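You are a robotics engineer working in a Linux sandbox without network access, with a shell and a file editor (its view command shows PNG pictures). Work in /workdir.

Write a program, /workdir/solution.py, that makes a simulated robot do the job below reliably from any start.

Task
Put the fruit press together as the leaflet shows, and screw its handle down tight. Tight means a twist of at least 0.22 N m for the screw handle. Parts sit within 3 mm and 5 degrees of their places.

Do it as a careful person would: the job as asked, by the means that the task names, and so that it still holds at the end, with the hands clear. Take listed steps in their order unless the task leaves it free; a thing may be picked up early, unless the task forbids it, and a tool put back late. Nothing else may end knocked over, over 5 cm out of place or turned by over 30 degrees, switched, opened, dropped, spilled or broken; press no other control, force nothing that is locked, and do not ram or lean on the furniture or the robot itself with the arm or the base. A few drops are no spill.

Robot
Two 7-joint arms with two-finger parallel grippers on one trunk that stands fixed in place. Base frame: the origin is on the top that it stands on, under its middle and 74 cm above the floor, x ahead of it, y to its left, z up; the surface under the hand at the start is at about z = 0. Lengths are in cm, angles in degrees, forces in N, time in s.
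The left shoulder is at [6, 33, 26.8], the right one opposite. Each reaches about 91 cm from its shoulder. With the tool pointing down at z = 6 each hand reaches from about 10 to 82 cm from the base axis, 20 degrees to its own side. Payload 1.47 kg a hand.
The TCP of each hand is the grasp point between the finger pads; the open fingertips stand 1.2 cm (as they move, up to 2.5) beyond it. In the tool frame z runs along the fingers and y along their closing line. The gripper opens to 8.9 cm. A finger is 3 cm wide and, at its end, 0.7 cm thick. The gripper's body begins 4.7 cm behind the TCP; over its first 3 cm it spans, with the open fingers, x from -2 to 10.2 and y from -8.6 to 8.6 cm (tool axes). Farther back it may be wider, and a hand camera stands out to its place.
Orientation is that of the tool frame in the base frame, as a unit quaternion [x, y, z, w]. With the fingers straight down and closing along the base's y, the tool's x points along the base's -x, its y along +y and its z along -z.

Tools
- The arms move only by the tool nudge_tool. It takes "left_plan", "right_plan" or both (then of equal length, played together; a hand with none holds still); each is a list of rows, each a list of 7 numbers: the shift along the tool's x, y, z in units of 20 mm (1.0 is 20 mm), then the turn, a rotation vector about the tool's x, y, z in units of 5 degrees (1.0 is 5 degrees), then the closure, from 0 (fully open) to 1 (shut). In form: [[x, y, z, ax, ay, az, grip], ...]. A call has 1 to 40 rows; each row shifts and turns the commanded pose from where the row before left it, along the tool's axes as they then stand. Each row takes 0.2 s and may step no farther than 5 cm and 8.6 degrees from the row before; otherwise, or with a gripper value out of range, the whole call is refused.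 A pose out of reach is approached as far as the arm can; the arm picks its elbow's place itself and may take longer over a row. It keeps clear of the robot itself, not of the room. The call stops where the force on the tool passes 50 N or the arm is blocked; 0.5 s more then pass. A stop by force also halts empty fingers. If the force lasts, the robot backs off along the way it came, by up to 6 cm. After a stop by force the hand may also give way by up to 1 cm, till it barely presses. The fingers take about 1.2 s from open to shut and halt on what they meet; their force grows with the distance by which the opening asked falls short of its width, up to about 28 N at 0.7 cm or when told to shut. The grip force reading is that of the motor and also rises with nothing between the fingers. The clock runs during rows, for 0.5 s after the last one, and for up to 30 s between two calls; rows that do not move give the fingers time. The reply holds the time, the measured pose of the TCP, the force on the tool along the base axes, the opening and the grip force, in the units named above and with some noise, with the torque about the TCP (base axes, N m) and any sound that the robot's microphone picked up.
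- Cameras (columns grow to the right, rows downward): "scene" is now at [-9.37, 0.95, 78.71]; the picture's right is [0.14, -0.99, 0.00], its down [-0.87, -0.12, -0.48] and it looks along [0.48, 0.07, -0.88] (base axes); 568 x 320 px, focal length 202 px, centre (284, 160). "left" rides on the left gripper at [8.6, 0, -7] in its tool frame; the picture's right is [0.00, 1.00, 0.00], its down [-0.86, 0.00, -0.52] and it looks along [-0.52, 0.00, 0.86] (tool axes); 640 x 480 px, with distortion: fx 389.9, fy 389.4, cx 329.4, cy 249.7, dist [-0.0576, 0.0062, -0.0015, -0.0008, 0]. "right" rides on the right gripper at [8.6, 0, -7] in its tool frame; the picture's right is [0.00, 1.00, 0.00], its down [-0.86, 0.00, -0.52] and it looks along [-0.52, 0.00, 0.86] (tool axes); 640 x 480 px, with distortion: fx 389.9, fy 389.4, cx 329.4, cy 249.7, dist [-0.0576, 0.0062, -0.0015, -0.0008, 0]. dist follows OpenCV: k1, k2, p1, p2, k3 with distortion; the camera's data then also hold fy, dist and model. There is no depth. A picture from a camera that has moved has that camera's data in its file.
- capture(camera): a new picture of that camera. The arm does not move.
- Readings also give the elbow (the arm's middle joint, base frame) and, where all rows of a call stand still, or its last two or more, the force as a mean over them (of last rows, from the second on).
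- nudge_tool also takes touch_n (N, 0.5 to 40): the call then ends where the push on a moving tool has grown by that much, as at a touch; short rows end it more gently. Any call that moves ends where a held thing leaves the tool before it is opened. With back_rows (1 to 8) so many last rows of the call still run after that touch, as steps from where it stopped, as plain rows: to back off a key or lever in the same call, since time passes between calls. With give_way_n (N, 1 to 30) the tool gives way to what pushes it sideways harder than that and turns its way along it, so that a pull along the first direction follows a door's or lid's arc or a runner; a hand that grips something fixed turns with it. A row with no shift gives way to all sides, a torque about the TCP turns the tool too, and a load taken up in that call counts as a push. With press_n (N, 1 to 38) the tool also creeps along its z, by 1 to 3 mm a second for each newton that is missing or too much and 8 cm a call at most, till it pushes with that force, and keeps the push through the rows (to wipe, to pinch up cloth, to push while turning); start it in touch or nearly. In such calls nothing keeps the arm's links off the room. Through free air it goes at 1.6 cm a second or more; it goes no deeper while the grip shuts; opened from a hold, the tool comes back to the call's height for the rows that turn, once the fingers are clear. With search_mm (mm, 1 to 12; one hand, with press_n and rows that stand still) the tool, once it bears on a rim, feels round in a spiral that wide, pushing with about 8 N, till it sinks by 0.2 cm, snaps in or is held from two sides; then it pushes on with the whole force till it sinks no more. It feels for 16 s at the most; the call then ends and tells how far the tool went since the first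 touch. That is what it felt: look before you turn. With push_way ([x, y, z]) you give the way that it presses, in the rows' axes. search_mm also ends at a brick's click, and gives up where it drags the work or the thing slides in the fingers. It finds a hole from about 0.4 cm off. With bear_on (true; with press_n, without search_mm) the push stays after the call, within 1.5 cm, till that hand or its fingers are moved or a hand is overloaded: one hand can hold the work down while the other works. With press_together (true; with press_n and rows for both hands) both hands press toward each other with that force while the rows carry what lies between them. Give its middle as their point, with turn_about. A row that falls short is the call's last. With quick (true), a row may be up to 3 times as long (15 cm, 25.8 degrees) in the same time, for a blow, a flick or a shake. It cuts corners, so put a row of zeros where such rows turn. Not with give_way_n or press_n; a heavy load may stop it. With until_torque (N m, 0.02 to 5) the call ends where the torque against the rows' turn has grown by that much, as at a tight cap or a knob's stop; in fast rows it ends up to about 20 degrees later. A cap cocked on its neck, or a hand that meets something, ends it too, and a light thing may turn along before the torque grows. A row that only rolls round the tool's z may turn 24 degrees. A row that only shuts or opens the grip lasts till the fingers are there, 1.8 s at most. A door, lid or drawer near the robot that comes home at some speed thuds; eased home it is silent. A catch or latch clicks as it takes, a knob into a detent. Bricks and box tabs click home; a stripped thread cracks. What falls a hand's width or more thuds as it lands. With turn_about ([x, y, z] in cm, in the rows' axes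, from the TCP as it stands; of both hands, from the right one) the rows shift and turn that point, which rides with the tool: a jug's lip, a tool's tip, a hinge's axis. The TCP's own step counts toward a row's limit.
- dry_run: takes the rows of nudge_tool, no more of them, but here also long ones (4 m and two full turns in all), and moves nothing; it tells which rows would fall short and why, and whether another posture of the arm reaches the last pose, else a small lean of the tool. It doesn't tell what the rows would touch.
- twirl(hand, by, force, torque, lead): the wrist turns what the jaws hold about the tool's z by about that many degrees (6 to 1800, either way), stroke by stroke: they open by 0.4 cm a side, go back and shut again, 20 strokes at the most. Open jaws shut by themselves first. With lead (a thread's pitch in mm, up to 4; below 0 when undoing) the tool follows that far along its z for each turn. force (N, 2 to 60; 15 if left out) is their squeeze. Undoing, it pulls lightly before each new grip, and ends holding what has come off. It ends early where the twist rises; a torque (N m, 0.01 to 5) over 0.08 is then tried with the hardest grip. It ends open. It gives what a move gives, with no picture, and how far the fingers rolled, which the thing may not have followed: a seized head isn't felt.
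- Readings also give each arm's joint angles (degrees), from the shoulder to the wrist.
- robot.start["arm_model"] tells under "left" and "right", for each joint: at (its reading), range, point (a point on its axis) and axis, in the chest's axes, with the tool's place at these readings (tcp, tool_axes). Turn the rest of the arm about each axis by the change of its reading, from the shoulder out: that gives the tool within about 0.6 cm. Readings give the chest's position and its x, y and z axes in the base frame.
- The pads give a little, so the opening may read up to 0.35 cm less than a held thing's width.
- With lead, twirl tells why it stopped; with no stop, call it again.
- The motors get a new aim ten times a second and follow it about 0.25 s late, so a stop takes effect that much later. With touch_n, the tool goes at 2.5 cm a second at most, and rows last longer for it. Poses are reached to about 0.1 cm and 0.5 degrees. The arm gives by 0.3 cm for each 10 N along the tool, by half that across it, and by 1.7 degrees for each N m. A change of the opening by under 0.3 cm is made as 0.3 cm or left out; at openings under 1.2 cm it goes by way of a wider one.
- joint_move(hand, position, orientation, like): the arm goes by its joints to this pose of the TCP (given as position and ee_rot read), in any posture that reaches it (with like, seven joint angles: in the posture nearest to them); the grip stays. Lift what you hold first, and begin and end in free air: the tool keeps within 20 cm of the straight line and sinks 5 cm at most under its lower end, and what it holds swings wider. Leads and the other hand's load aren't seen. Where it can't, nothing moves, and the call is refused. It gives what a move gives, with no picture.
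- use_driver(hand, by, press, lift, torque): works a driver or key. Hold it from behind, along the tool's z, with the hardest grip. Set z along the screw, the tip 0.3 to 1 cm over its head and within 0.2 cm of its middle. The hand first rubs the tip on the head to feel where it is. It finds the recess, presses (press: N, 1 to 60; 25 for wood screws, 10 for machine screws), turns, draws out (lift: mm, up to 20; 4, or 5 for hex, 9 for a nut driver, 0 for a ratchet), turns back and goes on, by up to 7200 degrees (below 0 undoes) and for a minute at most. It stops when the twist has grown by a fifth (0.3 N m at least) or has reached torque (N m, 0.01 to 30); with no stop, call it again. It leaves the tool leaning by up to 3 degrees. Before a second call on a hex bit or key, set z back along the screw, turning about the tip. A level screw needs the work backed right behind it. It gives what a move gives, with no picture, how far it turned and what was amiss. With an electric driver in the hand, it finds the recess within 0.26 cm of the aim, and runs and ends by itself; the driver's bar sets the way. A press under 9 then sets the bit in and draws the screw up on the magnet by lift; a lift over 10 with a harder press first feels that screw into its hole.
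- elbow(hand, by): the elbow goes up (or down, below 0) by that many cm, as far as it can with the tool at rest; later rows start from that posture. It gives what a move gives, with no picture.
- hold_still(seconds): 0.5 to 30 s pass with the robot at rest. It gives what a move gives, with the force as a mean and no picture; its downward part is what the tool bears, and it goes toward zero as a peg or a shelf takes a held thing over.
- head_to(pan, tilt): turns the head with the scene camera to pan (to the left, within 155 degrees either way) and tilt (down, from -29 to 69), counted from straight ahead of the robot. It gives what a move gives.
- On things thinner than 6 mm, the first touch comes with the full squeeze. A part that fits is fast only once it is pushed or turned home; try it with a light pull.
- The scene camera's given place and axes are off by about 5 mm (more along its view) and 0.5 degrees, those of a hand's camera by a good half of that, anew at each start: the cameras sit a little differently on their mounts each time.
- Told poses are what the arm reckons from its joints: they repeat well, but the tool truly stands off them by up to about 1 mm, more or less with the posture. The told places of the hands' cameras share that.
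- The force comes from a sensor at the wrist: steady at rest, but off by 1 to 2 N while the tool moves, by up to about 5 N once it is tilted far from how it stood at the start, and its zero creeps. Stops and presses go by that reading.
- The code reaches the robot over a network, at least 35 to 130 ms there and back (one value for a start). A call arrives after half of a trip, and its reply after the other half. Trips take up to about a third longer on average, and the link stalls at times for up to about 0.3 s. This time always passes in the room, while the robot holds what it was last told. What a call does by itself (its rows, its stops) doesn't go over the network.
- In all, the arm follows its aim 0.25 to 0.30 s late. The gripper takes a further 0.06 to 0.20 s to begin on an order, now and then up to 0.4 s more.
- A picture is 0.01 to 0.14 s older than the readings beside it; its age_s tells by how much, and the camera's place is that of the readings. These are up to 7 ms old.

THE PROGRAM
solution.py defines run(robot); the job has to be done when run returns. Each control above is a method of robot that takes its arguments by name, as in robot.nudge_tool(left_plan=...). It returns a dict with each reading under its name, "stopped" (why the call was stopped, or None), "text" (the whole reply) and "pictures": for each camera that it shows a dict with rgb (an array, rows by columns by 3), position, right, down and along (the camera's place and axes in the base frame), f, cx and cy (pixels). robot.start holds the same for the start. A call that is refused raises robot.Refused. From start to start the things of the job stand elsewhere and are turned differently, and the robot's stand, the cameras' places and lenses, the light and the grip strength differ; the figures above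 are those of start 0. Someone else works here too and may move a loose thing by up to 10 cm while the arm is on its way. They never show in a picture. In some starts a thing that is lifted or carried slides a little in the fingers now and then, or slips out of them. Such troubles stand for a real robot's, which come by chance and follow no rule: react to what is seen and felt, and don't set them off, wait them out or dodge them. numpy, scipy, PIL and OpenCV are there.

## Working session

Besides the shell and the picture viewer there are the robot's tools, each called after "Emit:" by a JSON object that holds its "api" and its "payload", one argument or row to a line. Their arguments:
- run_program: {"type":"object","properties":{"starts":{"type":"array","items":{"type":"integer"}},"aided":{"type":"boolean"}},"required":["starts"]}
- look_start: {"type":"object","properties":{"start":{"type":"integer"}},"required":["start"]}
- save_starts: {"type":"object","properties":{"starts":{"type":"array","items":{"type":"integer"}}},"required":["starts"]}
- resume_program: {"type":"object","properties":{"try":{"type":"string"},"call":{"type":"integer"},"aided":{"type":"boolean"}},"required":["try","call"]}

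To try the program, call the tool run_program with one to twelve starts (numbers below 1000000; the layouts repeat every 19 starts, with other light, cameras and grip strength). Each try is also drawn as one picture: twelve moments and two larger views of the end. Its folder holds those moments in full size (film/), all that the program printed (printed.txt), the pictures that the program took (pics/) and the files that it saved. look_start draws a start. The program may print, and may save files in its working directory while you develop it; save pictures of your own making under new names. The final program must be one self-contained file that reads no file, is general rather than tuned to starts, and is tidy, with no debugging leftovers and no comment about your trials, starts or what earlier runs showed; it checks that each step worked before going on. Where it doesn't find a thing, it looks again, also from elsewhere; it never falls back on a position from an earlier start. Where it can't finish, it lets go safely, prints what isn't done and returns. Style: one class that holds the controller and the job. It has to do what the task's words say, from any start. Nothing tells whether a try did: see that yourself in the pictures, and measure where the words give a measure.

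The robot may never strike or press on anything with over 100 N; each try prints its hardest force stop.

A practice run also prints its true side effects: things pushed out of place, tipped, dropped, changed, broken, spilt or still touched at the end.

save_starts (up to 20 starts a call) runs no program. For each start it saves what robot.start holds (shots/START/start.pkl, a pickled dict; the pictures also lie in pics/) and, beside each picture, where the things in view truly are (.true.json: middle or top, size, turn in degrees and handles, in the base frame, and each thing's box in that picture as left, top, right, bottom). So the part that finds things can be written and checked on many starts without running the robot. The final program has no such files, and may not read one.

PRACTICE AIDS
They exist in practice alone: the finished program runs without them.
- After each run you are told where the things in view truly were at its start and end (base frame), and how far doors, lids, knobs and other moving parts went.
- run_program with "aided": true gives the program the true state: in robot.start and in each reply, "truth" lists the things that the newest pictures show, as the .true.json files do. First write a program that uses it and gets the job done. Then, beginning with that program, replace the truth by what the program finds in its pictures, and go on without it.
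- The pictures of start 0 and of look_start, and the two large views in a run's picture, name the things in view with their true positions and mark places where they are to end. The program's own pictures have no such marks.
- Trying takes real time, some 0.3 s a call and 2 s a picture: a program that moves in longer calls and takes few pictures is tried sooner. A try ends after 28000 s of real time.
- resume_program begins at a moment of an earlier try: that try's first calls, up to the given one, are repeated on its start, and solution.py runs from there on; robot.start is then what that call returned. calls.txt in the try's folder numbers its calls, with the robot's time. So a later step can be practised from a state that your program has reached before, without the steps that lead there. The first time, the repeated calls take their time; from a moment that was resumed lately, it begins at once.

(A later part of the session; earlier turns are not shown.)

```bash
cd /workdir; cat src/a_head.py src/b_geom.py src/c_vis.py
```

```text
"""Puts the fruit press together as its leaflet shows and screws the handle tight.

Lengths are in cm, angles in degrees. A pose is a 4 x 4 matrix in the base frame; a part's own
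frame has its origin in the middle of its underside and z up. Parts are found by fitting the
edges of their shapes to the pictures of the hand cameras.
"""
import functools
import itertools
import time
from collections import Counter
from types import SimpleNamespace

import cv2
import numpy as np
from scipy.optimize import least_squares
from scipy.spatial.transform import Rotation


# ---------------------------------------------------------------- poses

def frame(place=(0, 0, 0), turn=(0, 0, 0)):
    """The pose with this place and this rotation vector."""
    pose = np.eye(4)
    pose[:3, :3] = cv2.Rodrigues(np.radians(np.asarray(turn, float)))[0]
    pose[:3, 3] = place
    return pose


def yawed(angle):
    return frame(turn=(0, 0, angle))


def pitched(angle):
    return frame(turn=(0, angle, 0))


def raised(height):
    return frame((0, 0, height))


def inverse(pose):
    return np.linalg.inv(pose)


def carried(pose, points):
    return np.asarray(points, float) @ pose[:3, :3].T + pose[:3, 3]


def turn_of(pose):
    return Rotation.from_matrix(pose[:3, :3]).as_rotvec(degrees=True)


def change_to(start, end):
    """The shift and the turn from one pose to another, in the axes of the first."""
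    change = inverse(start) @ end
    return np.r_[change[:3, 3], turn_of(change)]


def wrapped(angle, period=360):
    return (angle + period / 2) % period - period / 2


def heading(pose):
    """How far the pose's y axis is turned from the base's, seen from above."""
    return np.degrees(np.arctan2(-pose[0, 1], pose[1, 1]))


def levelled(pose):
    """The pose, stood upright on the table."""
    return frame((*pose[:2, 3], 0)) @ yawed(heading(pose))


def tilt(pose):
    return np.degrees(np.arccos(np.clip(pose[2, 2], -1, 1)))


def apart(a, b):
    return np.linalg.norm(a[:3, 3] - b[:3, 3])


def grid(*axes):
    return np.array(list(itertools.product(*axes)), float)


def span(half, step):
    count = round(half / step)
    return np.arange(-count, count + 1) * step


# ---------------------------------------------------------------- shapes
# An edge point is a row of place and tangent; a solid is convex, a row for each of its planes.

def circle(radius, z):
    angle = np.linspace(0, 2 * np.pi, int(20 + 7 * radius), endpoint=False)
    cos, sin = np.cos(angle), np.sin(angle)
    return np.c_[radius * cos, radius * sin, np.full_like(cos, z), -sin, cos, 0 * cos]


def line(start, end, count):
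    way = np.subtract(end, start)
    return np.c_[np.linspace(start, end, count), np.tile(way / np.linalg.norm(way), (count, 1))]


def moved(pose, edges):
    return np.c_[carried(pose, edges[:, :3]), edges[:, 3:] @ pose[:3, :3].T]


def eightfold(edges):
    return np.vstack([moved(yawed(45 * k), edges) for k in range(8)])


def octagon(apothem, z, half):
    return eightfold(line((apothem, -half, z), (apothem, half, z), 6))


def cylinder(radius, low, high):
    normals = circle(1, 0)[:, :3]
    return np.vstack([np.c_[normals, np.full(len(normals), -radius)],
                      [0, 0, -1, low], [0, 0, 1, -high]])


def box(low, high):
    return np.vstack([np.c_[-np.eye(3), low], np.c_[np.eye(3), np.negative(high)]])


def wall(inner, outer, low, high):
    """An eight-sided wall, as eight solids."""
    side = np.vstack([box((inner, -9, low), (outer, 9, high)),
                      [-0.383, 0.924, 0, 0], [-0.383, -0.924, 0, 0]])
    return [side @ yawed(45 * k) for k in range(8)]


def new_shape(name, colour, skin, edges, solids, rods=(), period=0, **more):
    """skin: points that show the colour; rods: (radius, end, end) of round pieces, whose outline
    depends on the view; period: the turn about z after which it looks the same, 0 if round."""
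    return SimpleNamespace(name=name, colour=colour, skin=np.asarray(skin)[:, :3],
                           edges=np.vstack(edges), solids=solids, rods=rods, period=period, **more)


def placed(shape, pose):
    """The same shape, told in a frame in which it has this pose."""
    return new_shape(shape.name, shape.colour, carried(pose, shape.skin), [moved(pose, shape.edges)],
                     [solid @ inverse(pose) for solid in shape.solids],
                     [(radius, *carried(pose, ends)) for radius, *ends in shape.rods], shape.period)


def round_shape(name, colour, tiers, bore, **more):
    """A stack of cylinders (radius, low, high), of which the top one is gripped; bore is the
    radius and the height of the upper edge of its hole."""
    radius, _, height = tiers[-1]
    wide, _, shoulder = tiers[0]
    skin = circle((wide + (radius if len(tiers) > 1 else bore[0])) / 2, shoulder)[::3]
    edges = [circle(*bore)] + [circle(r, high) for r, _, high in tiers]
    edges += [circle(r, low) for r, low, high in tiers if high - low > 0.5]
    return new_shape(name, colour, skin, edges, [cylinder(*tier) for tier in tiers],
                     [(r, (0, 0, low), (0, 0, high)) for r, low, high in tiers if high - low > 1],
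                     height=height, width=2 * radius, **more)


def base_shape():
    pocket_ends = np.vstack([line((5.35, y, 4.69), (5.85, y, 4.69), 3) for y in (-1.806, 1.806)])
    edges = [octagon(6.615, 4.8, 2.2), octagon(4.525, 4.79, 1.5), octagon(5.083, 4.6, 1.4),
             octagon(6.106, 4.59, 1.4), eightfold(pocket_ends), circle(8.249, 3.99)]
    solids = [cylinder(8.8, 0, FLOOR), cylinder(0.55, FLOOR, SPINDLE_TOP),
              *wall(4.55, 6.6, FLOOR, 4.5)]
    return new_shape("base", "red", circle(7.6, 3.9)[::4], edges, solids, period=45)


def stave_shape():
    edges = [line((x, y, 1), (x, y, 9.5), 10) for x in (-1.77, 1.77) for y in (-0.49, 0.49)]
    for z in (0.03, 9.97):
        edges += [line((-1.5, y, z), (1.5, y, z), 8) for y in (-0.49, 0.49)]
        edges += [line((x, -0.3, z), (x, 0.3, z), 6) for x in (-1.77, 1.77)]
    skin = grid((-1.2, 0, 1.2), [0], (6, 8, 10))
    return new_shape("stave", "wood", skin, edges, [box((-1.78, -0.5, 0.02), (1.78, 0.5, 9.98))],
                     period=180, height=10, width=1.0, depth=2.0)


def hoop_shape():
    edges = [octagon(6.6, 1.7, 2.4), octagon(5.14, 1.7, 1.8), octagon(6.6, 0, 2.4)]
    solids = wall(5.14, 6.6, 1.3, 1.7) + wall(6.2, 6.6, 0, 1.3)
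    return new_shape("hoop", "black", circle(6.0, 1.7)[::4], edges, solids, period=45,
                     height=1.7, width=1.45, depth=1.1)


def handle_shape():
    shape = round_shape("handle", "red", [(1.7, 0, 2.4)], (0.62, 2.4), depth=1.8)
    shape.period = 180
    for side in (-1, 1):
        shape.rods += [(0.5, (2.0 * side, 0, 1.2), (3.2 * side, 0, 1.2)),
                       (0.5, (3.5 * side, 0, 1.2), (4.7 * side, 0, 1.2))]
        shape.skin = np.vstack([shape.skin, grid(side * np.arange(2.5, 6, 0.8), [0], [1.3])])
    shape.solids.append(cylinder(0.5, -6, 6) @ inverse(raised(1.2) @ pitched(90)))
    return shape


DOWN = pitched(180)
MAT = 0.8
FLOOR = 2.6
SPINDLE_TOP = 16.3
ALOFT = 19.5
SEEN = 0.62
HOVER = 3.5
TIGHT = 0.35
WIDE_OPEN = 8.92
NEVER = 1000
POCKETS = [yawed(45 * k) @ frame((0, 5.6, FLOOR)) for k in range(8)]
BASE = base_shape()
STAVE = stave_shape()
HOOP = hoop_shape()
HANDLE = handle_shape()
DISC = round_shape("sieve disc", "steel", [(4.3, 0, 0.3), (1.2, 0.3, 2.4)], (0.65, 2.4), depth=1.4)
PLATE = round_shape("pressing plate", "wood", [(4.8, 0, 1.2), (1.8, 1.2, 4.0)], (0.65, 4.0), depth=1.4)
SPACER = round_shape("spacer block", "wood", [(2.4, 0, 2.6)], (0.66, 2.4), depth=1.5)
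WASHER = round_shape("washer", "brass", [(1.9, 0, 0.6)], (0.69, 0.47), depth=0.5)
COUNTS = {"sieve disc": 1, "stave": 8, "hoop": 1, "pressing plate": 1, "spacer block": 2,
          "washer": 1, "handle": 1}


def fingertip(opening):
    """How far the fingertips stand beyond the TCP: they swing on links."""
    return np.sqrt(5.5 ** 2 - (opening / 2 - 0.894) ** 2) - 3.0


def finger_section(opening, side, back):
    """Points round a finger in the tool frame, this far behind its tip."""
    half = np.interp(back, (2, 8), (1.5, 1.9))
    thickness = np.interp(back, (0, 2, 4, 8), (0.7, 1.3, 1.9, 4.2))
    return grid((-half, 0, half), side * (opening / 2 + np.array([0, thickness / 2, thickness])),
                [fingertip(opening) - back])


@functools.cache
def gripper_points(opening):
    """Points on the fingers, the body, the camera and the wrist, in the tool frame."""
    fingers = [finger_section(opening, side, back) for side in (-1, 1) for back in np.arange(0.2, 9)]
    return np.vstack(fingers + [grid(span(2, 1), span(5, 1), (-4.7, -6, -7.5)),
                                grid(np.arange(3.2, 10.3), span(3, 1), (-4.7, -8)),
                                grid(span(4.5, 1.5), span(4.5, 1.5), (-10, -14))])


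def grasps(shape):
    """The tool's poses in the part's frame, each with its lean about the closing line."""
    if shape is HOOP:
        sites = [yawed(45 * k) @ frame((0, 5.87, 0)) @ yawed(flip) for k in range(8) for flip in (0, 180)]
    else:
        sites = [yawed(angle) for angle in range(0, 360, shape.period or 15)]
    for site, lean in itertools.product(sites, (0, -8, 8, -16, 16, -24, 24)):
        tips = shape.height - shape.depth + 0.8 * abs(np.sin(np.radians(lean)))
        yield site @ raised(tips) @ pitched(lean) @ raised(fingertip(shape.width)) @ DOWN, lean


def clearance(points, solids):
    return min((points @ planes[:, :3].T + planes[:, 3]).max(1).min() for planes in solids)


# ---------------------------------------------------------------- pictures

def camera_pose(picture):
    pose = frame(picture["position"])
    axes = np.array([picture["right"], picture["down"], picture["along"]]).T
    pose[:3, :3] = Rotation.from_matrix(axes).as_matrix()
    return pose


def distance_to(marked):
    return cv2.distanceTransform(np.uint8(~marked), cv2.DIST_L2, 3)


def colour_distances(rgb):
    """How far each pixel is from each of a few colours, taken widely enough for any light."""
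    hue, saturation, value = cv2.split(cv2.cvtColor(rgb / 255, cv2.COLOR_RGB2HSV))
    return {"red": distance_to((abs(wrapped(hue + 12)) < 28) & (saturation > 0.15)),
            "wood": distance_to((hue > 12) & (hue < 65) & (saturation > 0.1) & (value > 0.08)),
            "brass": distance_to((hue > 33) & (hue < 70) & (saturation > 0.3)),
            "steel": distance_to((saturation < 0.36) & (value > 0.2)),
            "black": distance_to((saturation < 0.4) & (value < 0.42))}


def edge_distances(rgb):
    """For eight directions, how far each pixel is from an edge that runs that way. Slopes that a
    wide blur keeps are shading, not edges."""
    def slopes(blur):
        image = cv2.GaussianBlur(np.sqrt(rgb + 20), (0, 0), blur)
        return np.array([cv2.Sobel(image, cv2.CV_32F, *order, scale=300) for order in ((1, 0), (0, 1))])

    fine, wide = slopes(1.3), slopes(4)
    fine *= np.clip(1 - 0.9 * (fine * wide).sum(0) / ((fine * fine).sum(0) + 1), 0, 1)
    strength = np.hypot(*fine)
    gx, gy = np.take_along_axis(fine, strength.argmax(2)[None, ..., None], 3)[..., 0]
    least = max(50, 3.0 * np.percentile(strength.max(2), 35))
    edge = cv2.Canny(np.int16(gx), np.int16(gy), least, 1.5 * least, L2gradient=True) > 0
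    way = np.degrees(np.arctan2(gx, -gy))
    return np.array([distance_to(edge & (abs(wrapped(way - 22.5 * k, 180)) <= 22.5)) for k in range(8)])


def new_view(picture, correction=np.eye(4)):
    """A picture, made ready for fitting; correction is where its camera truly sits."""
    rgb = picture["rgb"].astype(np.float32)
    free = np.zeros(rgb.shape[:2], np.uint8)
    free[4:-4, 4:-4] = 1
    return SimpleNamespace(
        pose=camera_pose(picture) @ correction, centre=np.array([picture["cx"], picture["cy"]]),
        focal=np.array([picture["f"], picture.get("fy", picture["f"])]),
        lens=picture.get("dist", [0] * 5), free=free, image=cv2.GaussianBlur(rgb, (0, 0), 0.7),
        colours=colour_distances(cv2.blur(rgb, (3, 3))), distances=edge_distances(rgb))


def project(view, points, correction=np.eye(4)):
    local = carried(inverse(view.pose @ correction), points)
    depth = np.maximum(local[..., 2], 0.1)
    x, y = local[..., 0] / depth, local[..., 1] / depth
    k1, k2, p1, p2, k3 = view.lens
    r = np.minimum(x * x + y * y, 2)
    gain = 1 + r * (k1 + r * (k2 + r * k3))
    return np.stack([x * gain + 2 * p1 * x * y + p2 * (r + 2 * x * x),
                     y * gain + 2 * p2 * x * y + p1 * (r + 2 * y * y)], -1) * view.focal + view.centre


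def pixels(view, points):
    """The rows and columns where points show; those outside fall on the picture's border."""
    spot = np.clip(np.rint(project(view, points)), 0, np.array(view.free.shape[::-1]) - 1)
    return spot[..., 1].astype(int), spot[..., 0].astype(int)


def mask(view, points):
    """Leaves what these points enclose in the picture out of all fitting."""
    hull = cv2.convexHull(np.int32(np.rint(project(view, points))))
    cv2.fillConvexPoly(view.free, hull, 0)
    cv2.polylines(view.free, [hull], True, 0, 2)


def mask_fingers(view, tool, opening):
    for side, backs in itertools.product((-1, 1), ((0, 2), (2, 4), (4, 8))):
        mask(view, carried(tool, np.vstack([finger_section(opening, side, back) for back in backs])))


def solids_of(parts):
    return [solid @ inverse(part.pose) for part in parts for solid in part.shape.solids]


def hidden(eye, points, solids):
    """Which points lie behind or within one of the solids."""
    behind = np.zeros(len(points), bool)
    for planes in solids:
        slope = (points - eye) @ planes[:, :3].T + 1e-9
        cross = -(planes[:, :3] @ eye + planes[:, 3] + 0.04) / slope
        enter = np.where(slope < 0, cross, 0).max(1)
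        behind |= enter < np.where(slope > 0, cross, 1).min(1).clip(max=1)
    return behind


def outline(view, shape, pose, screens=()):
    """The edges of a shape that face the camera and that no screening solid hides."""
    eye = carried(inverse(pose), view.pose[:3, 3])
    edges = [shape.edges]
    for radius, start, end in shape.rods:
        axis = line(start, end, 7)[1:-1]
        across = np.cross(axis[0, 3:], eye - start)
        distance = max(np.linalg.norm(across), 1.01 * radius)
        sine = radius / distance
        toward = np.cross(across, axis[0, 3:]) * sine
        for side in (-1, 1):
            edges.append(axis + np.r_[(toward + side * across * np.sqrt(1 - sine ** 2)) * sine, 0, 0, 0])
    edges = np.vstack(edges)
    return edges[~hidden(eye, edges[:, :3], shape.solids + [solid @ pose for solid in screens])]


def picture_edges(view, edges):
    """Where edges show in the picture, their directions there, and how long they look."""
    spots = project(view, edges[:, :3])
    ways = project(view, edges[:, :3] + 0.01 * edges[:, 3:]) - spots
    lengths = np.linalg.norm(ways, axis=1) + 1e-9
    return spots, ways / lengths[:, None], lengths


def likeness(view, shape, pose, shifts=np.zeros((1, 3)), slack=0.0, screens=(), most=400):
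    """From 0 to 1, how well the picture shows the shape at the pose, for each shift of it."""
    skin = carried(pose, shape.skin)
    rows, columns = pixels(view, skin[~hidden(view.pose[:3, 3], skin, screens)] + shifts[:, None])
    free = view.free[rows, columns]
    colour = view.colours[shape.colour]
    colour_share = ((colour[rows, columns] == 0) * free).sum(1) / free.sum(1).clip(1)
    edges = moved(pose, outline(view, shape, pose, screens)) if colour_share.max() > 0.2 else []
    if len(edges) < 12:
        return np.zeros(len(shifts))
    edges = edges[np.linspace(0, len(edges) - 1, min(most, len(edges))).astype(int)]
    _, ways, lengths = picture_edges(view, edges)
    bins = np.rint(np.arctan2(ways[:, 1], ways[:, 0]) * 8 / np.pi).astype(int) % 8
    rows, columns = pixels(view, edges[:, :3] + shifts[:, None])
    reach = 1.2 + slack * view.focal[0] / apart(view.pose, pose)
    weights = view.free[rows, columns] * lengths
    distances = view.distances[bins, rows, columns]
    if shape.name == "stave":
        distances = np.maximum(distances, colour[rows, columns] - 2.5)
    near = np.clip(1.6 - distances / reach, 0, 1)
    edge_share = (near * weights).sum(1) / np.maximum(weights.sum(1), 0.6 * lengths.sum())
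    return edge_share * np.minimum(1, 0.2 + 1.2 * colour_share)


def nearest_edges(view, edges, reach):
    """The picture's edges within reach of the given ones: which have one, its spot, its normal."""
    spots, ways, _ = picture_edges(view, edges)
    normals = np.c_[-ways[:, 1], ways[:, 0]]
    offsets = span(reach + 1, 0.5)
    across = spots[:, None] + normals[:, None] * offsets[:, None]
    profile = sum(cv2.remap(view.image, np.float32(across + along * ways[:, None]), None,
                            cv2.INTER_LINEAR) for along in (-1.5, 0, 1.5)) / 3
    step = np.linalg.norm(profile[:, 2:] - profile[:, :-2], axis=2)
    before, here, after = step[:, :-2], step[:, 1:-1], step[:, 2:]
    offsets = offsets[2:-2]
    peaks = here * (here >= after) * (here > before) * np.exp(-0.85 * (offsets / reach) ** 2)
    best = np.arange(len(edges)), peaks.argmax(1)
    fine = 0.25 * (before - after)[best] / np.minimum((before - 2 * here + after)[best], -1e-6)
    found = (peaks[best] > 3) & (view.free[pixels(view, edges[:, :3])] > 0)
    return found, (spots + normals * (offsets[best[1]] + fine)[:, None])[found], normals[found]


def fit_edges(view, shape, prior, spread, start, screens=()):
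    """The pose near start that lays the shape's edges on those of the picture; spread tells how
    far it is likely to be from the prior, along and about the prior's axes."""
    state = change_to(prior, start)
    stiffness = np.asarray(spread, float) ** -2

    def pose(x):
        return prior @ frame(x[:3], x[3:])

    for reach in (4, 3, 2, 1.5):
        edges = outline(view, shape, pose(state), screens)
        if len(edges) < 12:
            break
        found, spots, normals = nearest_edges(view, moved(pose(state), edges), reach)
        for _ in range(3):
            error, *stepped = (
                ((project(view, carried(pose(state + step), edges[found, :3])) - spots) * normals).sum(1)
                for step in 1e-3 * np.eye(7, 6, -1))
            slopes = (np.array(stepped) - error) / 1e-3
            weighted = slopes / (1 + (error * 3 / reach) ** 2)
            state -= np.linalg.solve(weighted @ slopes.T + np.diag(stiffness),
                                     weighted @ error + stiffness * state)
    return pose(state)


def fit_camera(views, poses):
    """From the base as it seems to stand in several views: its pose, where the camera truly sits,
    and the misfit in pixels that is left."""
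    points = BASE.edges[::5, :3]
    seen = [project(view, carried(pose, points)) for view, pose in zip(views, poses)]
    first = levelled(poses[0])
    spread = np.array([3, 3, 0.01, 10, 0.3, 0.3, 0.6, 0.3, 0.3, 0.3])

    def unpack(x):
        return first @ frame(x[:3], (0, 0, x[3])), frame(x[4:7], x[7:])

    def misfit(x):
        pose, correction = unpack(x)
        return np.r_[np.ravel([project(view, carried(pose, points), correction) - spots
                               for view, spots in zip(views, seen)]), x / spread]

    answer = least_squares(misfit, np.zeros(10))
    return *unpack(answer.x), np.sqrt(np.mean(answer.fun ** 2))


def home_in(view, shape, guess, shifts, turns, spread, screens=(), doubt=0.0):
    """The best pose near a guess, and its likeness. Shifts and turns are in the guess's axes;
    doubt is what a pose loses for lying a whole spread from the guess."""
    shifts = shifts @ guess[:3, :3].T
    tries = []
    for turn in turns:
        pose = guess @ turn
        scores = likeness(view, shape, pose, shifts, 0.1, screens, 80)
        tries.append((scores.max(), frame(shifts[scores.argmax()]) @ pose))
    starts = [pose for _, pose in sorted(tries, key=lambda entry: -entry[0])[:3]]
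    fits = [fit_edges(view, shape, guess, spread, start, screens) for start in starts + [guess]]
    return max(((likeness(view, shape, pose, screens=screens)[0], pose) for pose in fits),
               key=lambda fit: fit[0] - doubt * np.linalg.norm(change_to(guess, fit[1]) / spread))


def refine(view, shape, guess, screens=()):
    """A resting part's pose near a guess, and its likeness; it may lie askew on an edge."""
    turns = [yawed(angle) for angle in ((-4, 0, 4) if shape.period else [0])]
    depth = 0.1 if shape is STAVE else 0.8
    spread = [1, 1, depth / 2, 0.3, 0.3, 6]
    level = home_in(view, shape, guess, grid(span(0.8, 0.2), span(0.8, 0.2), span(depth, 0.4)),
                    turns, spread, screens)
    if shape.name in ("base", "stave") or level[0] < 0.3:
        return level
    turns = [frame(turn=carried(yawed(way), (angle, 0, 0)))
             for angle in (0, 7, 15) for way in range(0, 360 if angle else 1, 45)]
    spread[3:5] = 12, 12
    askew = home_in(view, shape, level[1], grid(span(0.6, 0.2), span(0.6, 0.2), span(0.4, 0.4)),
                    turns, spread, screens)
    return askew if askew[0] > level[0] + 0.05 else level


def spot_all(view, shape, around, radius, most, screens=()):
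    """Up to so many poses at which the picture shows the shape, within a radius of a place."""
    shifts = grid(span(3, 0.6), span(3, 0.6), [0])
    rests = [raised(0 if shape.name == "base" else MAT) @ yawed(angle) for angle in span(shape.period / 2, 7.5)]
    tries = []
    for tile in grid(span(radius, 6), span(radius, 6), [0]) + [*around[:2], 0]:
        if view.free[pixels(view, tile + shifts + rests[0][:3, 3] + shape.skin.mean(0))].any():
            for rest in rests:
                scores = likeness(view, shape, frame(tile) @ rest, shifts, 0.35, screens, 60)
                tries.append((scores.max(), frame(tile + shifts[scores.argmax()]) @ rest))
    guesses = []
    for score, pose in sorted(tries, key=lambda entry: -entry[0]):
        if score > 0.45 and all(apart(pose, other) > 1.5 for other in guesses):
            guesses.append(pose)
    poses = [refine(view, shape, guess, screens)[1] for guess in guesses[:2 * most + 3]]
    poses = [pose for pose in poses
             if view.free[pixels(view, carried(pose, shape.edges[:, :3]))].mean() > 0.85]
    rest_of_view = SimpleNamespace(**{**vars(view), "free": view.free.copy()})
    found = []
    while poses and len(found) < most:
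        scores = [likeness(rest_of_view, shape, pose, screens=screens)[0] for pose in poses]
        if max(scores) < SEEN:
            break
        found.append(poses.pop(np.argmax(scores)))
        mask(rest_of_view, carried(found[-1], shape.edges[:, :3]))
    return found
```

```bash
cd /workdir; sed -n 1,330p src/d_job.py
```

```text
# ---------------------------------------------------------------- the job

class FruitPressJob:
    """Controls the two arms, one at a time, and builds the press. A step that fails raises
    RuntimeError."""

    def __init__(self, robot):
        self.robot = robot
        self.reading = robot.start
        self.arms = []
        for name, side in (("left", 1), ("right", -1)):
            self.arm = SimpleNamespace(name=name, side=side, shoulder=np.array([6, 33 * side]), closure=0.0)
            self.arm.aim, self.arm.trust = self.tool(), 10
            self.arm.mount = inverse(self.tool()) @ camera_pose(robot.start["pictures"][name])
            self.arm.correction = np.eye(4)   # where its camera truly sits
            self.arm.base = None              # the pose of the press's base, as this arm reckons it
            self.arms.append(self.arm)
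        self.loose = []     # parts seen lying about: shape and pose
        self.fitted = []    # parts in the press: shape and pose on the base
        self.held = None    # the part in the fingers: shape, pose in the tool frame, where it lay

    # ------------------------------------------------------------ moving

    def sensed(self, what):
        return self.reading[f"{self.arm.name}_{what}"]

    def tool(self):
        return frame(self.sensed("position"), Rotation.from_quat(self.sensed("ee_rot")).as_rotvec(degrees=True))

    def bearing(self, place):
        x, y = place[:2] - self.arm.shoulder
        return np.degrees(np.arctan2(y, x))

    def winding(self, pose):
        """How far the wrist is wound at a pose: its range runs from about 0 to 360."""
        return self.arm.side * (heading(pose) - self.bearing(pose[:3, 3])) % 360

    def rows(self, goals, step, turn=8.0):
        """Rows along straight lines through the goals; turns keep within the wrist's range."""
        start, side, rows = self.arm.aim, self.arm.side, []
        wrist = self.sensed("joint angles")[6] + 180
        wound = wrist + wrapped(self.winding(start) - wrist)
        for goal in goals:
            swing = wrapped(heading(goal) - heading(start))
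            wound += side * (swing - wrapped(self.bearing(goal[:3, 3]) - self.bearing(start[:3, 3])))
            unwind = 360 * (int(wound < -15) - int(wound > 355))
            swing, wound = swing + side * unwind, wound + unwind
            shift = goal[:3, 3] - start[:3, 3]
            upright = frame(turn=turn_of(start))
            lean = turn_of(inverse(upright) @ yawed(-swing) @ goal)
            count = 1 + int(max(np.linalg.norm(shift) / step, (abs(swing) + np.linalg.norm(lean)) / turn))
            poses = [frame(start[:3, 3] + shift * t) @ yawed(swing * t) @ upright @ frame(turn=lean * t)
                     for t in np.linspace(0, 1, count + 1)]
            rows += [change_to(a, b) / (2, 2, 2, 5, 5, 5) for a, b in zip(poses, poses[1:])]
            start = goal
        return rows

    def plan(self, rows):
        return {f"{self.arm.name}_plan": [[*map(float, row), self.arm.closure] for row in rows]}

    def play(self, rows, **options):
        """Runs the rows; tells whether they ran to their end."""
        for first in range(0, len(rows), 40):
            self.reading = self.robot.nudge_tool(**self.plan(rows[first:first + 40]), **options)
            if self.reading["stopped"]:
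                break
        return not self.reading["stopped"]

    def take_up_aim(self):
        self.arm.aim, self.arm.trust = self.tool(), 1

    def move(self, *goals, step=4.0, **options):
        """Moves through the goals; tells whether it got to the last. The arm stops a little off
        its aim each time, so the aim is reckoned from the rows and only drawn toward the readings."""
        whole = self.play(self.rows(goals, step), **options)
        error = change_to(goals[-1], self.tool())
        miss = np.linalg.norm(error[:3])
        arrived = whole and miss < 1.2 and np.linalg.norm(error[3:]) < 3
        if arrived:
            self.arm.trust = trust = min(self.arm.trust + 1, 10)
            self.arm.aim = goals[-1] @ frame(error[:3] / (trust if miss < 0.25 else 1), error[3:] / trust)
        else:
            self.take_up_aim()
        self.check_hold()
        return arrived

    def press(self, force, **options):
        self.play(np.zeros((3, 6)), press_n=force, **options)
        self.take_up_aim()
        self.check_hold()

    def ask_opening(self, opening):
        """Sets the opening that the next rows ask for."""
        self.arm.closure = float(np.clip(1 - opening / WIDE_OPEN, 0, 1))

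    def set_jaws(self, opening):
        self.ask_opening(opening)
        self.play(np.zeros((1, 6)))

    def check_hold(self):
        if self.held and self.sensed("grip_width") < self.held.shape.width - 0.5:
            name, self.held = self.held.shape.name, None
            raise RuntimeError(f"the {name} slipped out of the fingers")

    def aloft(self, pose):
        """The pose, raised till the hand and its load would pass over the press."""
        points = gripper_points(3)
        if self.held:
            points = np.vstack([points, carried(self.held.pose, self.held.shape.edges[:, :3])])
        return raised(max(0, ALOFT - carried(pose, points)[:, 2].min())) @ pose

    def route(self, goal):
        start = self.arm.aim
        if np.hypot(*(goal - start)[:2, 3]) < 1.5 and np.linalg.norm(change_to(start, goal)[3:]) < 12:
            return [goal]
        return [self.aloft(start), self.aloft(goal), goal]

    def crowding(self, pose):
        """By how much the hand comes closer to either shoulder than is comfortable."""
        points = carried(pose, gripper_points(4))[:, :2]
        return max(0, *((10 if arm is self.arm else 17.5) - np.hypot(*(points - arm.shoulder).T).min()
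                        for arm in self.arms))

    def strain(self, pose, wound):
        """How ill a pose suits the arm, whose wrist should be wound about this far."""
        return abs(self.winding(pose) - wound) / 60 + 3 * self.crowding(pose) + NEVER * (self.winding(pose) > 335)

    def reachable(self, goal, *further):
        """Whether the arm gets through these poses, with room to spare."""
        if max(map(self.crowding, (goal, *further))) > 4:
            return False
        goals = self.route(goal) + list(further)
        closer = frame(carried(yawed(self.bearing(goals[-1][:3, 3])), (-1.2, 0, 0))) @ goals[-1]
        rows = self.rows(goals + [closer], 12, 40)
        return "every row is in reach" in self.robot.dry_run(**self.plan(rows))["text"]

    def travel(self, goal):
        if not self.held:
            self.raise_elbow()
        if not self.move(*self.route(goal)):
            raise RuntimeError(f"the {self.arm.name} arm was held up on its way")

    def raise_elbow(self):
        """Brings the elbow back up, if it has swung far out to a side."""
        if self.sensed("elbow")[2] < 42:
            self.reading = self.robot.elbow(hand=self.arm.name, by=50 - self.sensed("elbow")[2])
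            self.take_up_aim()

    def park(self):
        """Takes the hand far out to its own side."""
        place = np.array([30, 62 * self.arm.side, 30])
        self.ask_opening(WIDE_OPEN)
        for wound in (60, 120, 180, 270):
            self.raise_elbow()
            goal = frame(place) @ yawed(self.bearing(place) + self.arm.side * wound) @ DOWN
            if self.reachable(goal) and self.move(*self.route(goal)):
                return
        raise RuntimeError(f"the {self.arm.name} arm can't get out of the way")

    def use(self, arm):
        if arm is not self.arm:
            self.park()
            self.arm = arm

    def arms_for(self, place):
        """Both arms; first the one on whose side of the press this place is."""
        return self.arms[::1 if place[1] > self.arm.base[1, 3] else -1]

    # ------------------------------------------------------------ seeing

    def look(self):
        time.sleep(0.25)
        picture = self.robot.capture(camera=self.arm.name)["pictures"][self.arm.name]
        view = new_view(picture, self.arm.correction)
        view.tool = camera_pose(picture) @ inverse(self.arm.mount)
        mask_fingers(view, view.tool, self.sensed("grip_width"))
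        return view

    def look_at(self, target, wound=45, lean=24, spot=(0, -3, 39)):
        """A view with the target at this spot of the camera's frame; None if out of reach."""
        if not self.held:
            self.ask_opening(WIDE_OPEN)
        for more_wound, less_lean in itertools.product((0, 45, -35, 90, 135), (0, 25)):
            yaw = self.bearing(target) + self.arm.side * (wound + more_wound)
            turned = yawed(yaw) @ pitched(lean - less_lean) @ DOWN
            goal = self.aloft(frame(target - carried(turned @ self.arm.mount, spot)) @ turned)
            if self.crowding(goal) < 2 and self.reachable(goal):
                self.travel(goal)
                return self.look()
        return None

    def press_parts(self):
        return [SimpleNamespace(shape=BASE, pose=self.arm.base)] + [
            SimpleNamespace(shape=part.shape, pose=self.arm.base @ part.pose) for part in self.fitted]

    def press_shape(self):
        """The press so far, as one shape. From above, the hoop hides most of the base."""
        marks = [BASE] + [placed(HOOP, part.pose) for part in self.fitted if part.shape is HOOP]
        return new_shape("base", marks[-1].colour, marks[-1].skin, [mark.edges for mark in marks],
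                         BASE.solids + solids_of(self.fitted), period=45)

    def solids(self, but=None):
        return solids_of(self.press_parts() + [part for part in self.loose if part is not but])

    def load(self, view):
        """The solids of the held part, as they stood for a view."""
        pose = self.held and view.tool @ self.held.pose
        return solids_of([SimpleNamespace(shape=self.held.shape, pose=pose)] if self.held else [])

    def red_patch(self):
        """Where the largest red thing stands in the head camera's picture, if there is one."""
        view = new_view(self.robot.capture(camera="scene")["pictures"]["scene"])
        places = grid(np.arange(10, 56), np.arange(-40, 41), [4])
        red = view.colours["red"][pixels(view, places)].reshape(46, 81) == 0
        density = cv2.blur(np.float32(red), (13, 13), borderType=cv2.BORDER_CONSTANT)
        return [places[density.argmax()]] if density.max() > 0.3 else []

    def find_base(self):
        for target in [*self.red_patch(), *grid((30, 45), (5, -20, 30), [4])]:
            view = self.look_at(target)
            for pose in spot_all(view, BASE, target, 18, 1) if view else []:
                return pose
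        raise RuntimeError("the base of the press wasn't found")

    def calibrate(self, guess):
        """Finds where the hand's camera truly sits, and the base, from several views of the base;
        tells whether they agreed."""
        stations = [(50, 20, (10, 0, 30)), (50, 20, (-10, 0, 30)), (130, -10, (0, 0, 28)),
                    (210, 20, (0, -6, 30)), (130, 25, (0, -3, 26)), (20, 0, (0, -3, 28)),
                    (170, 10, (8, 0, 30)), (90, 10, (-8, 0, 30))]
        guess = levelled(guess)
        views, poses = [], []
        for station in stations:
            view = self.look_at(carried(guess, (0, 0, 4.5)), *station)
            if view is None:
                continue
            score, pose = home_in(view, BASE, guess, grid(span(1.8, 0.2), span(1.8, 0.2), span(0.8, 0.8)),
                                  [yawed(angle) for angle in (-3, 0, 3)], [1, 1, 1, 1, 1, 5])
            if score > SEEN:
                views.append(view)
                poses.append(pose)
            for chosen in itertools.combinations(range(len(views)), 4):
                base, correction, misfit = fit_camera([views[i] for i in chosen],
                                                      [poses[i] for i in chosen])
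                if misfit < 0.6:
                    self.arm.base, self.arm.correction = base, correction
                    return True
        return False

    def note_base(self, pose):
        """Takes note if the press has been moved."""
        change = change_to(self.arm.base, levelled(pose))
        if np.hypot(*change[:2]) > 0.35 or abs(change[5]) > 1.5:
            change = levelled(pose) @ inverse(self.arm.base)
            for arm in self.arms:
                arm.base = change @ arm.base

    def follow_base(self):
        """Finds the press again, in case it has been moved."""
        turn = yawed(heading(self.arm.base))
        press = placed(self.press_shape(), turn)
        for wound in (45, 135, 90):
            view = self.look_at(self.arm.base[:3, 3], wound, spot=(0, -9, 39))
            for pose in spot_all(view, press, self.arm.base[:3, 3], 12, 1, self.load(view)) if view else []:
                return self.note_base(pose @ turn)

    def known(self, shape):
        return [part for part in self.loose if part.shape is shape]

    def forget(self, part):
        self.loose = [other for other in self.loose if other is not part]

    def note_parts(self, view, shape, around):
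        """Adds the parts of this shape that the view shows to those that are known."""
        for pose in spot_all(view, shape, around, 24, COUNTS[shape.name], solids_of(self.press_parts())):
            in_press = np.hypot(*(pose - self.arm.base)[:2, 3]) < 8
            if not in_press and all(apart(pose, part.pose) > 3 for part in self.known(shape)):
                self.loose.append(SimpleNamespace(shape=shape, pose=pose))

    def search(self, shapes, near=(), views=1, wound=45):
        """Looks over this arm's side of the table till a part of each shape is known, in so many
        views at least."""
        offsets = np.array([(-5, 27), (8, 27), (0, 42), (-12, 15), (12, 10), (-10, 45), (14, 42), (0, 0)])
        for target in [*near, *(self.arm.base[:3, 3] + (x, y * self.arm.side, 3) for x, y in offsets)]:
            view = self.look_at(target, wound)
            if view is None:
                continue
            views -= 1
            for shape in shapes:
                if shape is STAVE or len(self.known(shape)) < COUNTS[shape.name]:
                    self.note_parts(view, shape, target)
            if views <= 0 and all(self.known(shape) for shape in shapes):
                return

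    def find(self, shape, near):
        """A loose part of this shape; if none is known, it is sought near a place, then all over."""
        for wound, arm in itertools.product((45, 135), self.arms_for(near)):
            if not self.known(shape):
                self.use(arm)
                self.search([shape], [near], wound=wound)
        if not self.known(shape):
            raise RuntimeError(f"the {shape.name} wasn't found")
        return self.known(shape)[0]

    # ------------------------------------------------------------ taking a part

    def plan_grasp(self, part, failed):
        """The best grasp in reach, if any: clear of other things, upright, unlike those that failed."""
        points = gripper_points(part.shape.width + 2)
        ground = carried(part.pose, part.shape.edges[:, :3])[:, 2].min()
        solids = self.solids(part)
        options = []
        for grasp, lean in grasps(part.shape):
            pose = part.pose @ grasp
            room = min(clearance(carried(pose, points), solids), 1.5)
            dip = max(0, ground + 0.2 - carried(pose, points)[:, 2].min())
            cost = self.strain(pose, 70) + abs(lean) / 2 - 2 * room + 40 * (room < 0.3) + 30 * dip
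            cost += sum(np.linalg.norm(change_to(pose, other)[3:]) < 40 for other in failed) * 4
            if cost < NEVER / 2:
                options.append((cost, grasp, pose))
        for _, grasp, pose in sorted(options, key=lambda option: option[0]):
            if self.reachable(raised(part.shape.depth + HOVER) @ pose, pose):
                return grasp
        return None

    def approach(self, shape, failed):
        """Brings an open hand over a part that a fresh picture shows there; gives part and grasp."""
        near = self.tool()[:3, 3] * (1, 1, 0)
        for _ in range(12):
```

```bash
cd /workdir; sed -n 331,760p src/d_job.py
```

```text
            part = self.find(shape, near)
            near = part.pose[:3, 3]
            for arm in self.arms_for(near):
                self.use(arm)
                grasp = self.plan_grasp(part, failed)
                if grasp is not None:
                    break
            else:
                self.forget(part)
                raise RuntimeError(f"the {shape.name} is out of reach")
            self.ask_opening(shape.width + 2)
            self.travel(raised(shape.depth + HOVER) @ part.pose @ grasp)
            score, pose = refine(self.look(), shape, frame(near) @ yawed(heading(part.pose)), self.solids(part))
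            change, part.pose = inverse(part.pose) @ pose, pose
            if score < SEEN:
                self.forget(part)
            elif np.linalg.norm(change[:3, 3]) < 1.2 and tilt(change) < 6:
                return part, grasp
        raise RuntimeError(f"the {shape.name} doesn't show clearly")

    def pick(self, shape, failed):
        part, grasp = self.approach(shape, failed)
        pose = part.pose @ grasp
        self.move(pose @ raised(-shape.depth - 0.8))
        self.move(pose, step=0.4, touch_n=8)
        if apart(self.tool(), pose) < 0.3:
            self.set_jaws(0)
        if abs(self.sensed("grip_width") - shape.width) > 0.4:
            failed.append(pose)
            raise RuntimeError(f"the fingers missed the {shape.name}")
        self.forget(part)
        self.held = SimpleNamespace(shape=shape, pose=inverse(grasp), origin=part.pose)
        self.move(raised(2.5) @ pose, step=1.0)

    # ------------------------------------------------------------ fitting a part

    def see_load(self):
        """Measures how the part sits in the fingers, where it may slide and swing between the
        pads. Gives the base's pose, if the same picture shows it."""
        view = self.look()
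        pads, hold = view.tool @ raised(1.5), raised(-1.5) @ self.held.pose
        sag = 12 if self.held.shape is HOOP else 0
        score, pose = home_in(
            view, placed(self.held.shape, hold), pads, grid(span(0.8, 0.2), [0], np.arange(-0.4, 1.3, 0.2)),
            [frame(turn=turn) for turn in grid(span(sag, 4), span(24, 3), [0])],
            [0.2, 0.08, 0.2, 0.5 + sag / 3, 3, 0.7], solids_of(self.press_parts()), doubt=0.02)
        if score > SEEN - 0.1:
            self.held.pose = inverse(view.tool) @ pose @ hold
        score, base = home_in(
            view, BASE, self.arm.base, grid(span(0.6, 0.2), span(0.6, 0.2), [0]), [np.eye(4)],
            [0.1, 0.1, 0.02, 0.03, 0.03, 0.3], solids_of(self.press_parts()[1:]) + self.load(view), doubt=0.01)
        if score < SEEN:
            return None
        self.note_base(base)
        return base

    def plan_seat(self, seats, entry):
        """The seat in reach that suits the wrist best, turned as the part will lie, and how far
        above it the hand must stop; entry is the height above it at which the part goes in."""
        shape = self.held.shape
        points = gripper_points(shape.width + 0.8)
        solids = solids_of(self.press_parts())
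        options = []
        for seat, angle in itertools.product(seats, range(0, 360, shape.period or 15)):
            pose = self.arm.base @ seat @ yawed(angle) @ inverse(self.held.pose)
            gap = entry
            while gap > 0 and clearance(carried(raised(max(gap - 0.2, 0)) @ pose, points), solids) > 0.25:
                gap = max(gap - 0.2, 0)
            cost = self.strain(pose, 90) + 3 * gap
            if cost < NEVER / 2:
                options.append((cost, seat @ yawed(angle), pose, gap))
        for _, seat, pose, gap in sorted(options, key=lambda option: option[0]):
            if self.reachable(raised(entry + 1.2) @ pose, raised(gap) @ pose):
                return seat, gap
        raise RuntimeError(f"the place of the {shape.name} is out of reach")

    def line_up(self, seat, height):
        """Brings the held part to this height over its seat, by sight; gives the tool's pose
        at which it would be seated."""
        sought = False
        for _ in range(4):
            before = self.held.pose
            self.travel(raised(height) @ self.arm.base @ seat @ inverse(before))
            base = self.see_load()
            if base is None and not sought:
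                self.follow_base()
                sought = True
            elif tilt(inverse(before) @ self.held.pose) < 4:
                break
        return (self.arm.base if base is None else base) @ seat @ inverse(self.held.pose)

    def insert(self, seat, entry, gap):
        """Lowers the held part toward its seat, till it is at most gap above it."""
        def left():
            return (self.tool() @ self.held.pose)[2, 3] - seat[2, 3] - gap

        for _ in range(4):
            home = self.line_up(seat, entry + 1.2)
            self.move(raised(entry + 0.5) @ home, step=1.0)
            self.move(raised(gap or -0.2) @ home, step=0.3, touch_n=5)
            for feel in ({}, {}, {"search_mm": 3}):
                if left() > (3 if gap else 0.25):
                    self.press(9, **feel)
                if 0.25 < left() < entry - gap - 0.8:
                    self.move(raised(-left()) @ self.arm.aim, step=0.3, touch_n=8)
            if left() < 0.25:
                if self.held.shape is HOOP:
                    self.move(raised(left() + 0.1) @ home, step=0.3, touch_n=5)
                return
            self.move(raised(entry + 1.2 - gap - left()) @ self.arm.aim, step=1.0)
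        raise RuntimeError(f"the {self.held.shape.name} won't go into its place")

    def let_go(self):
        """Opens the fingers a little and draws them straight up."""
        width = self.held.shape.width if self.held else self.sensed("grip_width")
        self.held = None
        self.set_jaws(width + 0.8)
        self.move(raised(4) @ self.arm.aim, step=1.5)

    def put_back(self):
        """Sets what the hand holds down where it lay, and lets go."""
        try:
            if self.held:
                goal = self.held.origin @ inverse(self.held.pose)
                self.travel(raised(3) @ goal)
                self.move(raised(-0.3) @ goal, step=0.4, touch_n=4)
        except RuntimeError as error:
            print(f"While putting it back, {error}.")
        self.let_go()

    def is_seated(self, shape, seat):
        """Whether the part shows in its place, from here or from elsewhere. If it shows only
        above its place or askew, it counts as loose again."""
        place = self.arm.base @ seat
        screens = solids_of(self.press_parts())
        sightings = []
        for wound in (None, 45, 135):
            view = self.look_at(place[:3, 3], wound, 0, (0, -3, 22)) if wound else self.look()
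            if view is None:
                continue
            score, pose = home_in(view, shape, place, grid(span(0.2, 0.2), span(0.2, 0.2), np.arange(0, 2.3, 0.2)),
                                  [np.eye(4)], [0.3, 0.3, 0.5, 3, 3, 3], screens, doubt=0.01)
            if score > SEEN - 0.1:
                aside, above = np.hypot(*(pose - place)[:2, 3]), (pose - place)[2, 3]
                centred = shape is not HOOP or aside < 0.2
                if centred and abs(above) < (0.5 if shape is STAVE else 0.25) and tilt(pose) < 4.5:
                    return True
                sightings.append(SimpleNamespace(shape=shape, pose=pose))
        self.loose = sightings[-1:] + self.loose
        return False

    def fit(self, shape, seats, mouth):
        """Takes a part and puts it on one of the seats, through a mouth at the given height."""
        entry = mouth - seats[0][2, 3]
        failed = []
        for _ in range(6):
            seat = None
            try:
                self.pick(shape, failed)
                seat, gap = self.plan_seat(seats, entry)
                self.insert(seat, entry, gap)
                self.let_go()
            except RuntimeError as error:
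                print(f"Trying again, since {error}.")
                self.put_back()
            if seat is not None and self.is_seated(shape, seat):
                return self.fitted.append(SimpleNamespace(shape=shape, pose=seat))
        raise RuntimeError(f"the {shape.name} couldn't be fitted")

    # ------------------------------------------------------------ the handle

    def roll(self, angle, **options):
        """Turns the tool about its own axis, clockwise from above; tells whether it ran free."""
        count = int(np.ceil(angle / 7))
        whole = self.play([[0, 0, 0, 0, 0, angle / count / 5]] * count, **options)
        self.take_up_aim()
        return whole

    def see_handle(self):
        """Brings the hand over the handle, with the wrist turned back, and measures the handle's
        height and turn; gives the grasp on its hub."""
        handle = self.fitted[-1]
        grasp = next(grasps(HANDLE))[0]
        for height in (4, 7):
            guess = min((self.arm.base @ handle.pose @ yawed(flip) for flip in (0, 180)),
                        key=lambda pose: abs(self.stroke(pose @ grasp) - 150))
            self.ask_opening(HANDLE.width + 1.6)
            self.travel(raised(height) @ guess @ grasp)
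            score, pose = home_in(self.look(), HANDLE, guess, grid([0], [0], span(0.6, 0.2)),
                                  [yawed(angle) for angle in span(28, 4)], [0.05, 0.05, 0.5, 0.5, 0.5, 10],
                                  solids_of(self.press_parts()[:-1]))
            if score > SEEN - 0.1:
                seen = inverse(self.arm.base) @ pose
                handle.pose = raised(seen[2, 3]) @ yawed(heading(seen))
                return self.arm.base @ handle.pose @ grasp
            self.follow_base()
        raise RuntimeError("the handle doesn't show on the spindle")

    def stroke(self, pose):
        """How far the wrist may turn clockwise from a pose, with the camera away from the shoulder."""
        return 90 + self.arm.side * (self.winding(pose) - 180)

    def screw_down(self):
        """Turns the handle by half turns till it bears, then by small steps till it is tight."""
        self.use(min(self.arms, key=lambda arm: np.linalg.norm(arm.base[:2, 3] - arm.shoulder)))
        handle = self.fitted[-1]
        for _ in range(30):
            grasp = self.see_handle()
            self.move(grasp, step=1.0)
            idle = self.sensed("moment")[2]
            self.set_jaws(0)
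            free = self.roll(self.stroke(grasp), press_n=3, until_torque=0.2)
            twist = 0
            for _ in range(0 if free else 15):
                self.roll(2)
                twist = self.sensed("moment")[2] - idle
                if twist > TIGHT:
                    break
            handle.pose = handle.pose @ yawed(heading(self.tool()) - heading(grasp))
            self.let_go()
            if twist > TIGHT:
                self.see_handle()
                if handle.pose[2, 3] > 15.1:
                    raise RuntimeError("the handle is stuck above the washer")
                return
        raise RuntimeError("the handle doesn't get tight")

    # ------------------------------------------------------------ the whole job

    def prepare(self):
        """Finds the base, and with each hand the parts on its side."""
        left, right = self.arms
        self.use(left)
        for arm, shapes in ((right, [HOOP, SPACER, WASHER, HANDLE]), (left, [DISC, PLATE, STAVE])):
            self.use(arm)
            if not any(self.calibrate(self.find_base()) for _ in range(3)):
                raise RuntimeError(f"the {arm.name} camera's views of the base don't agree")
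            self.search(shapes, views=2)
        right.base = right.base @ yawed(45 * round((heading(left.base) - heading(right.base)) / 45))
        if apart(left.base, right.base) > 0.5:
            right.base = left.base

    def build(self):
        self.prepare()
        self.fit(DISC, [raised(FLOOR)], SPINDLE_TOP)
        for _ in POCKETS:
            self.fit(STAVE, [pocket for pocket in POCKETS
                             if all(apart(pocket, part.pose) > 1 for part in self.fitted)], 4.8)
        self.fit(HOOP, [raised(11.2)], 12.8)
        self.fit(PLATE, [raised(5.0)], SPINDLE_TOP)
        self.fit(SPACER, [raised(9.0)], SPINDLE_TOP)
        self.fit(SPACER, [raised(11.6)], SPINDLE_TOP)
        self.fit(WASHER, [raised(14.2)], SPINDLE_TOP)
        self.fit(HANDLE, [raised(15.8) @ yawed(angle) for angle in (0, 45, 90, 135)], SPINDLE_TOP)
        self.screw_down()

    def run(self):
        failures = RuntimeError, self.robot.Refused
        try:
            self.build()
            print("The press is put together and its handle is tight.")
        except failures as error:
            missing = Counter(COUNTS) - Counter(part.shape.name for part in self.fitted)
            steps = [f"fit {count} x {name}" for name, count in missing.items()] + ["screw the handle tight"]
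            print(f"Stopped, since {error}. Not done: {', '.join(steps)}.")
        try:
            if self.held:
                self.put_back()
            self.park()
        except failures as error:
            print(f"The hand isn't clear, since {error}.")


def run(robot):
    FruitPressJob(robot).run()
```

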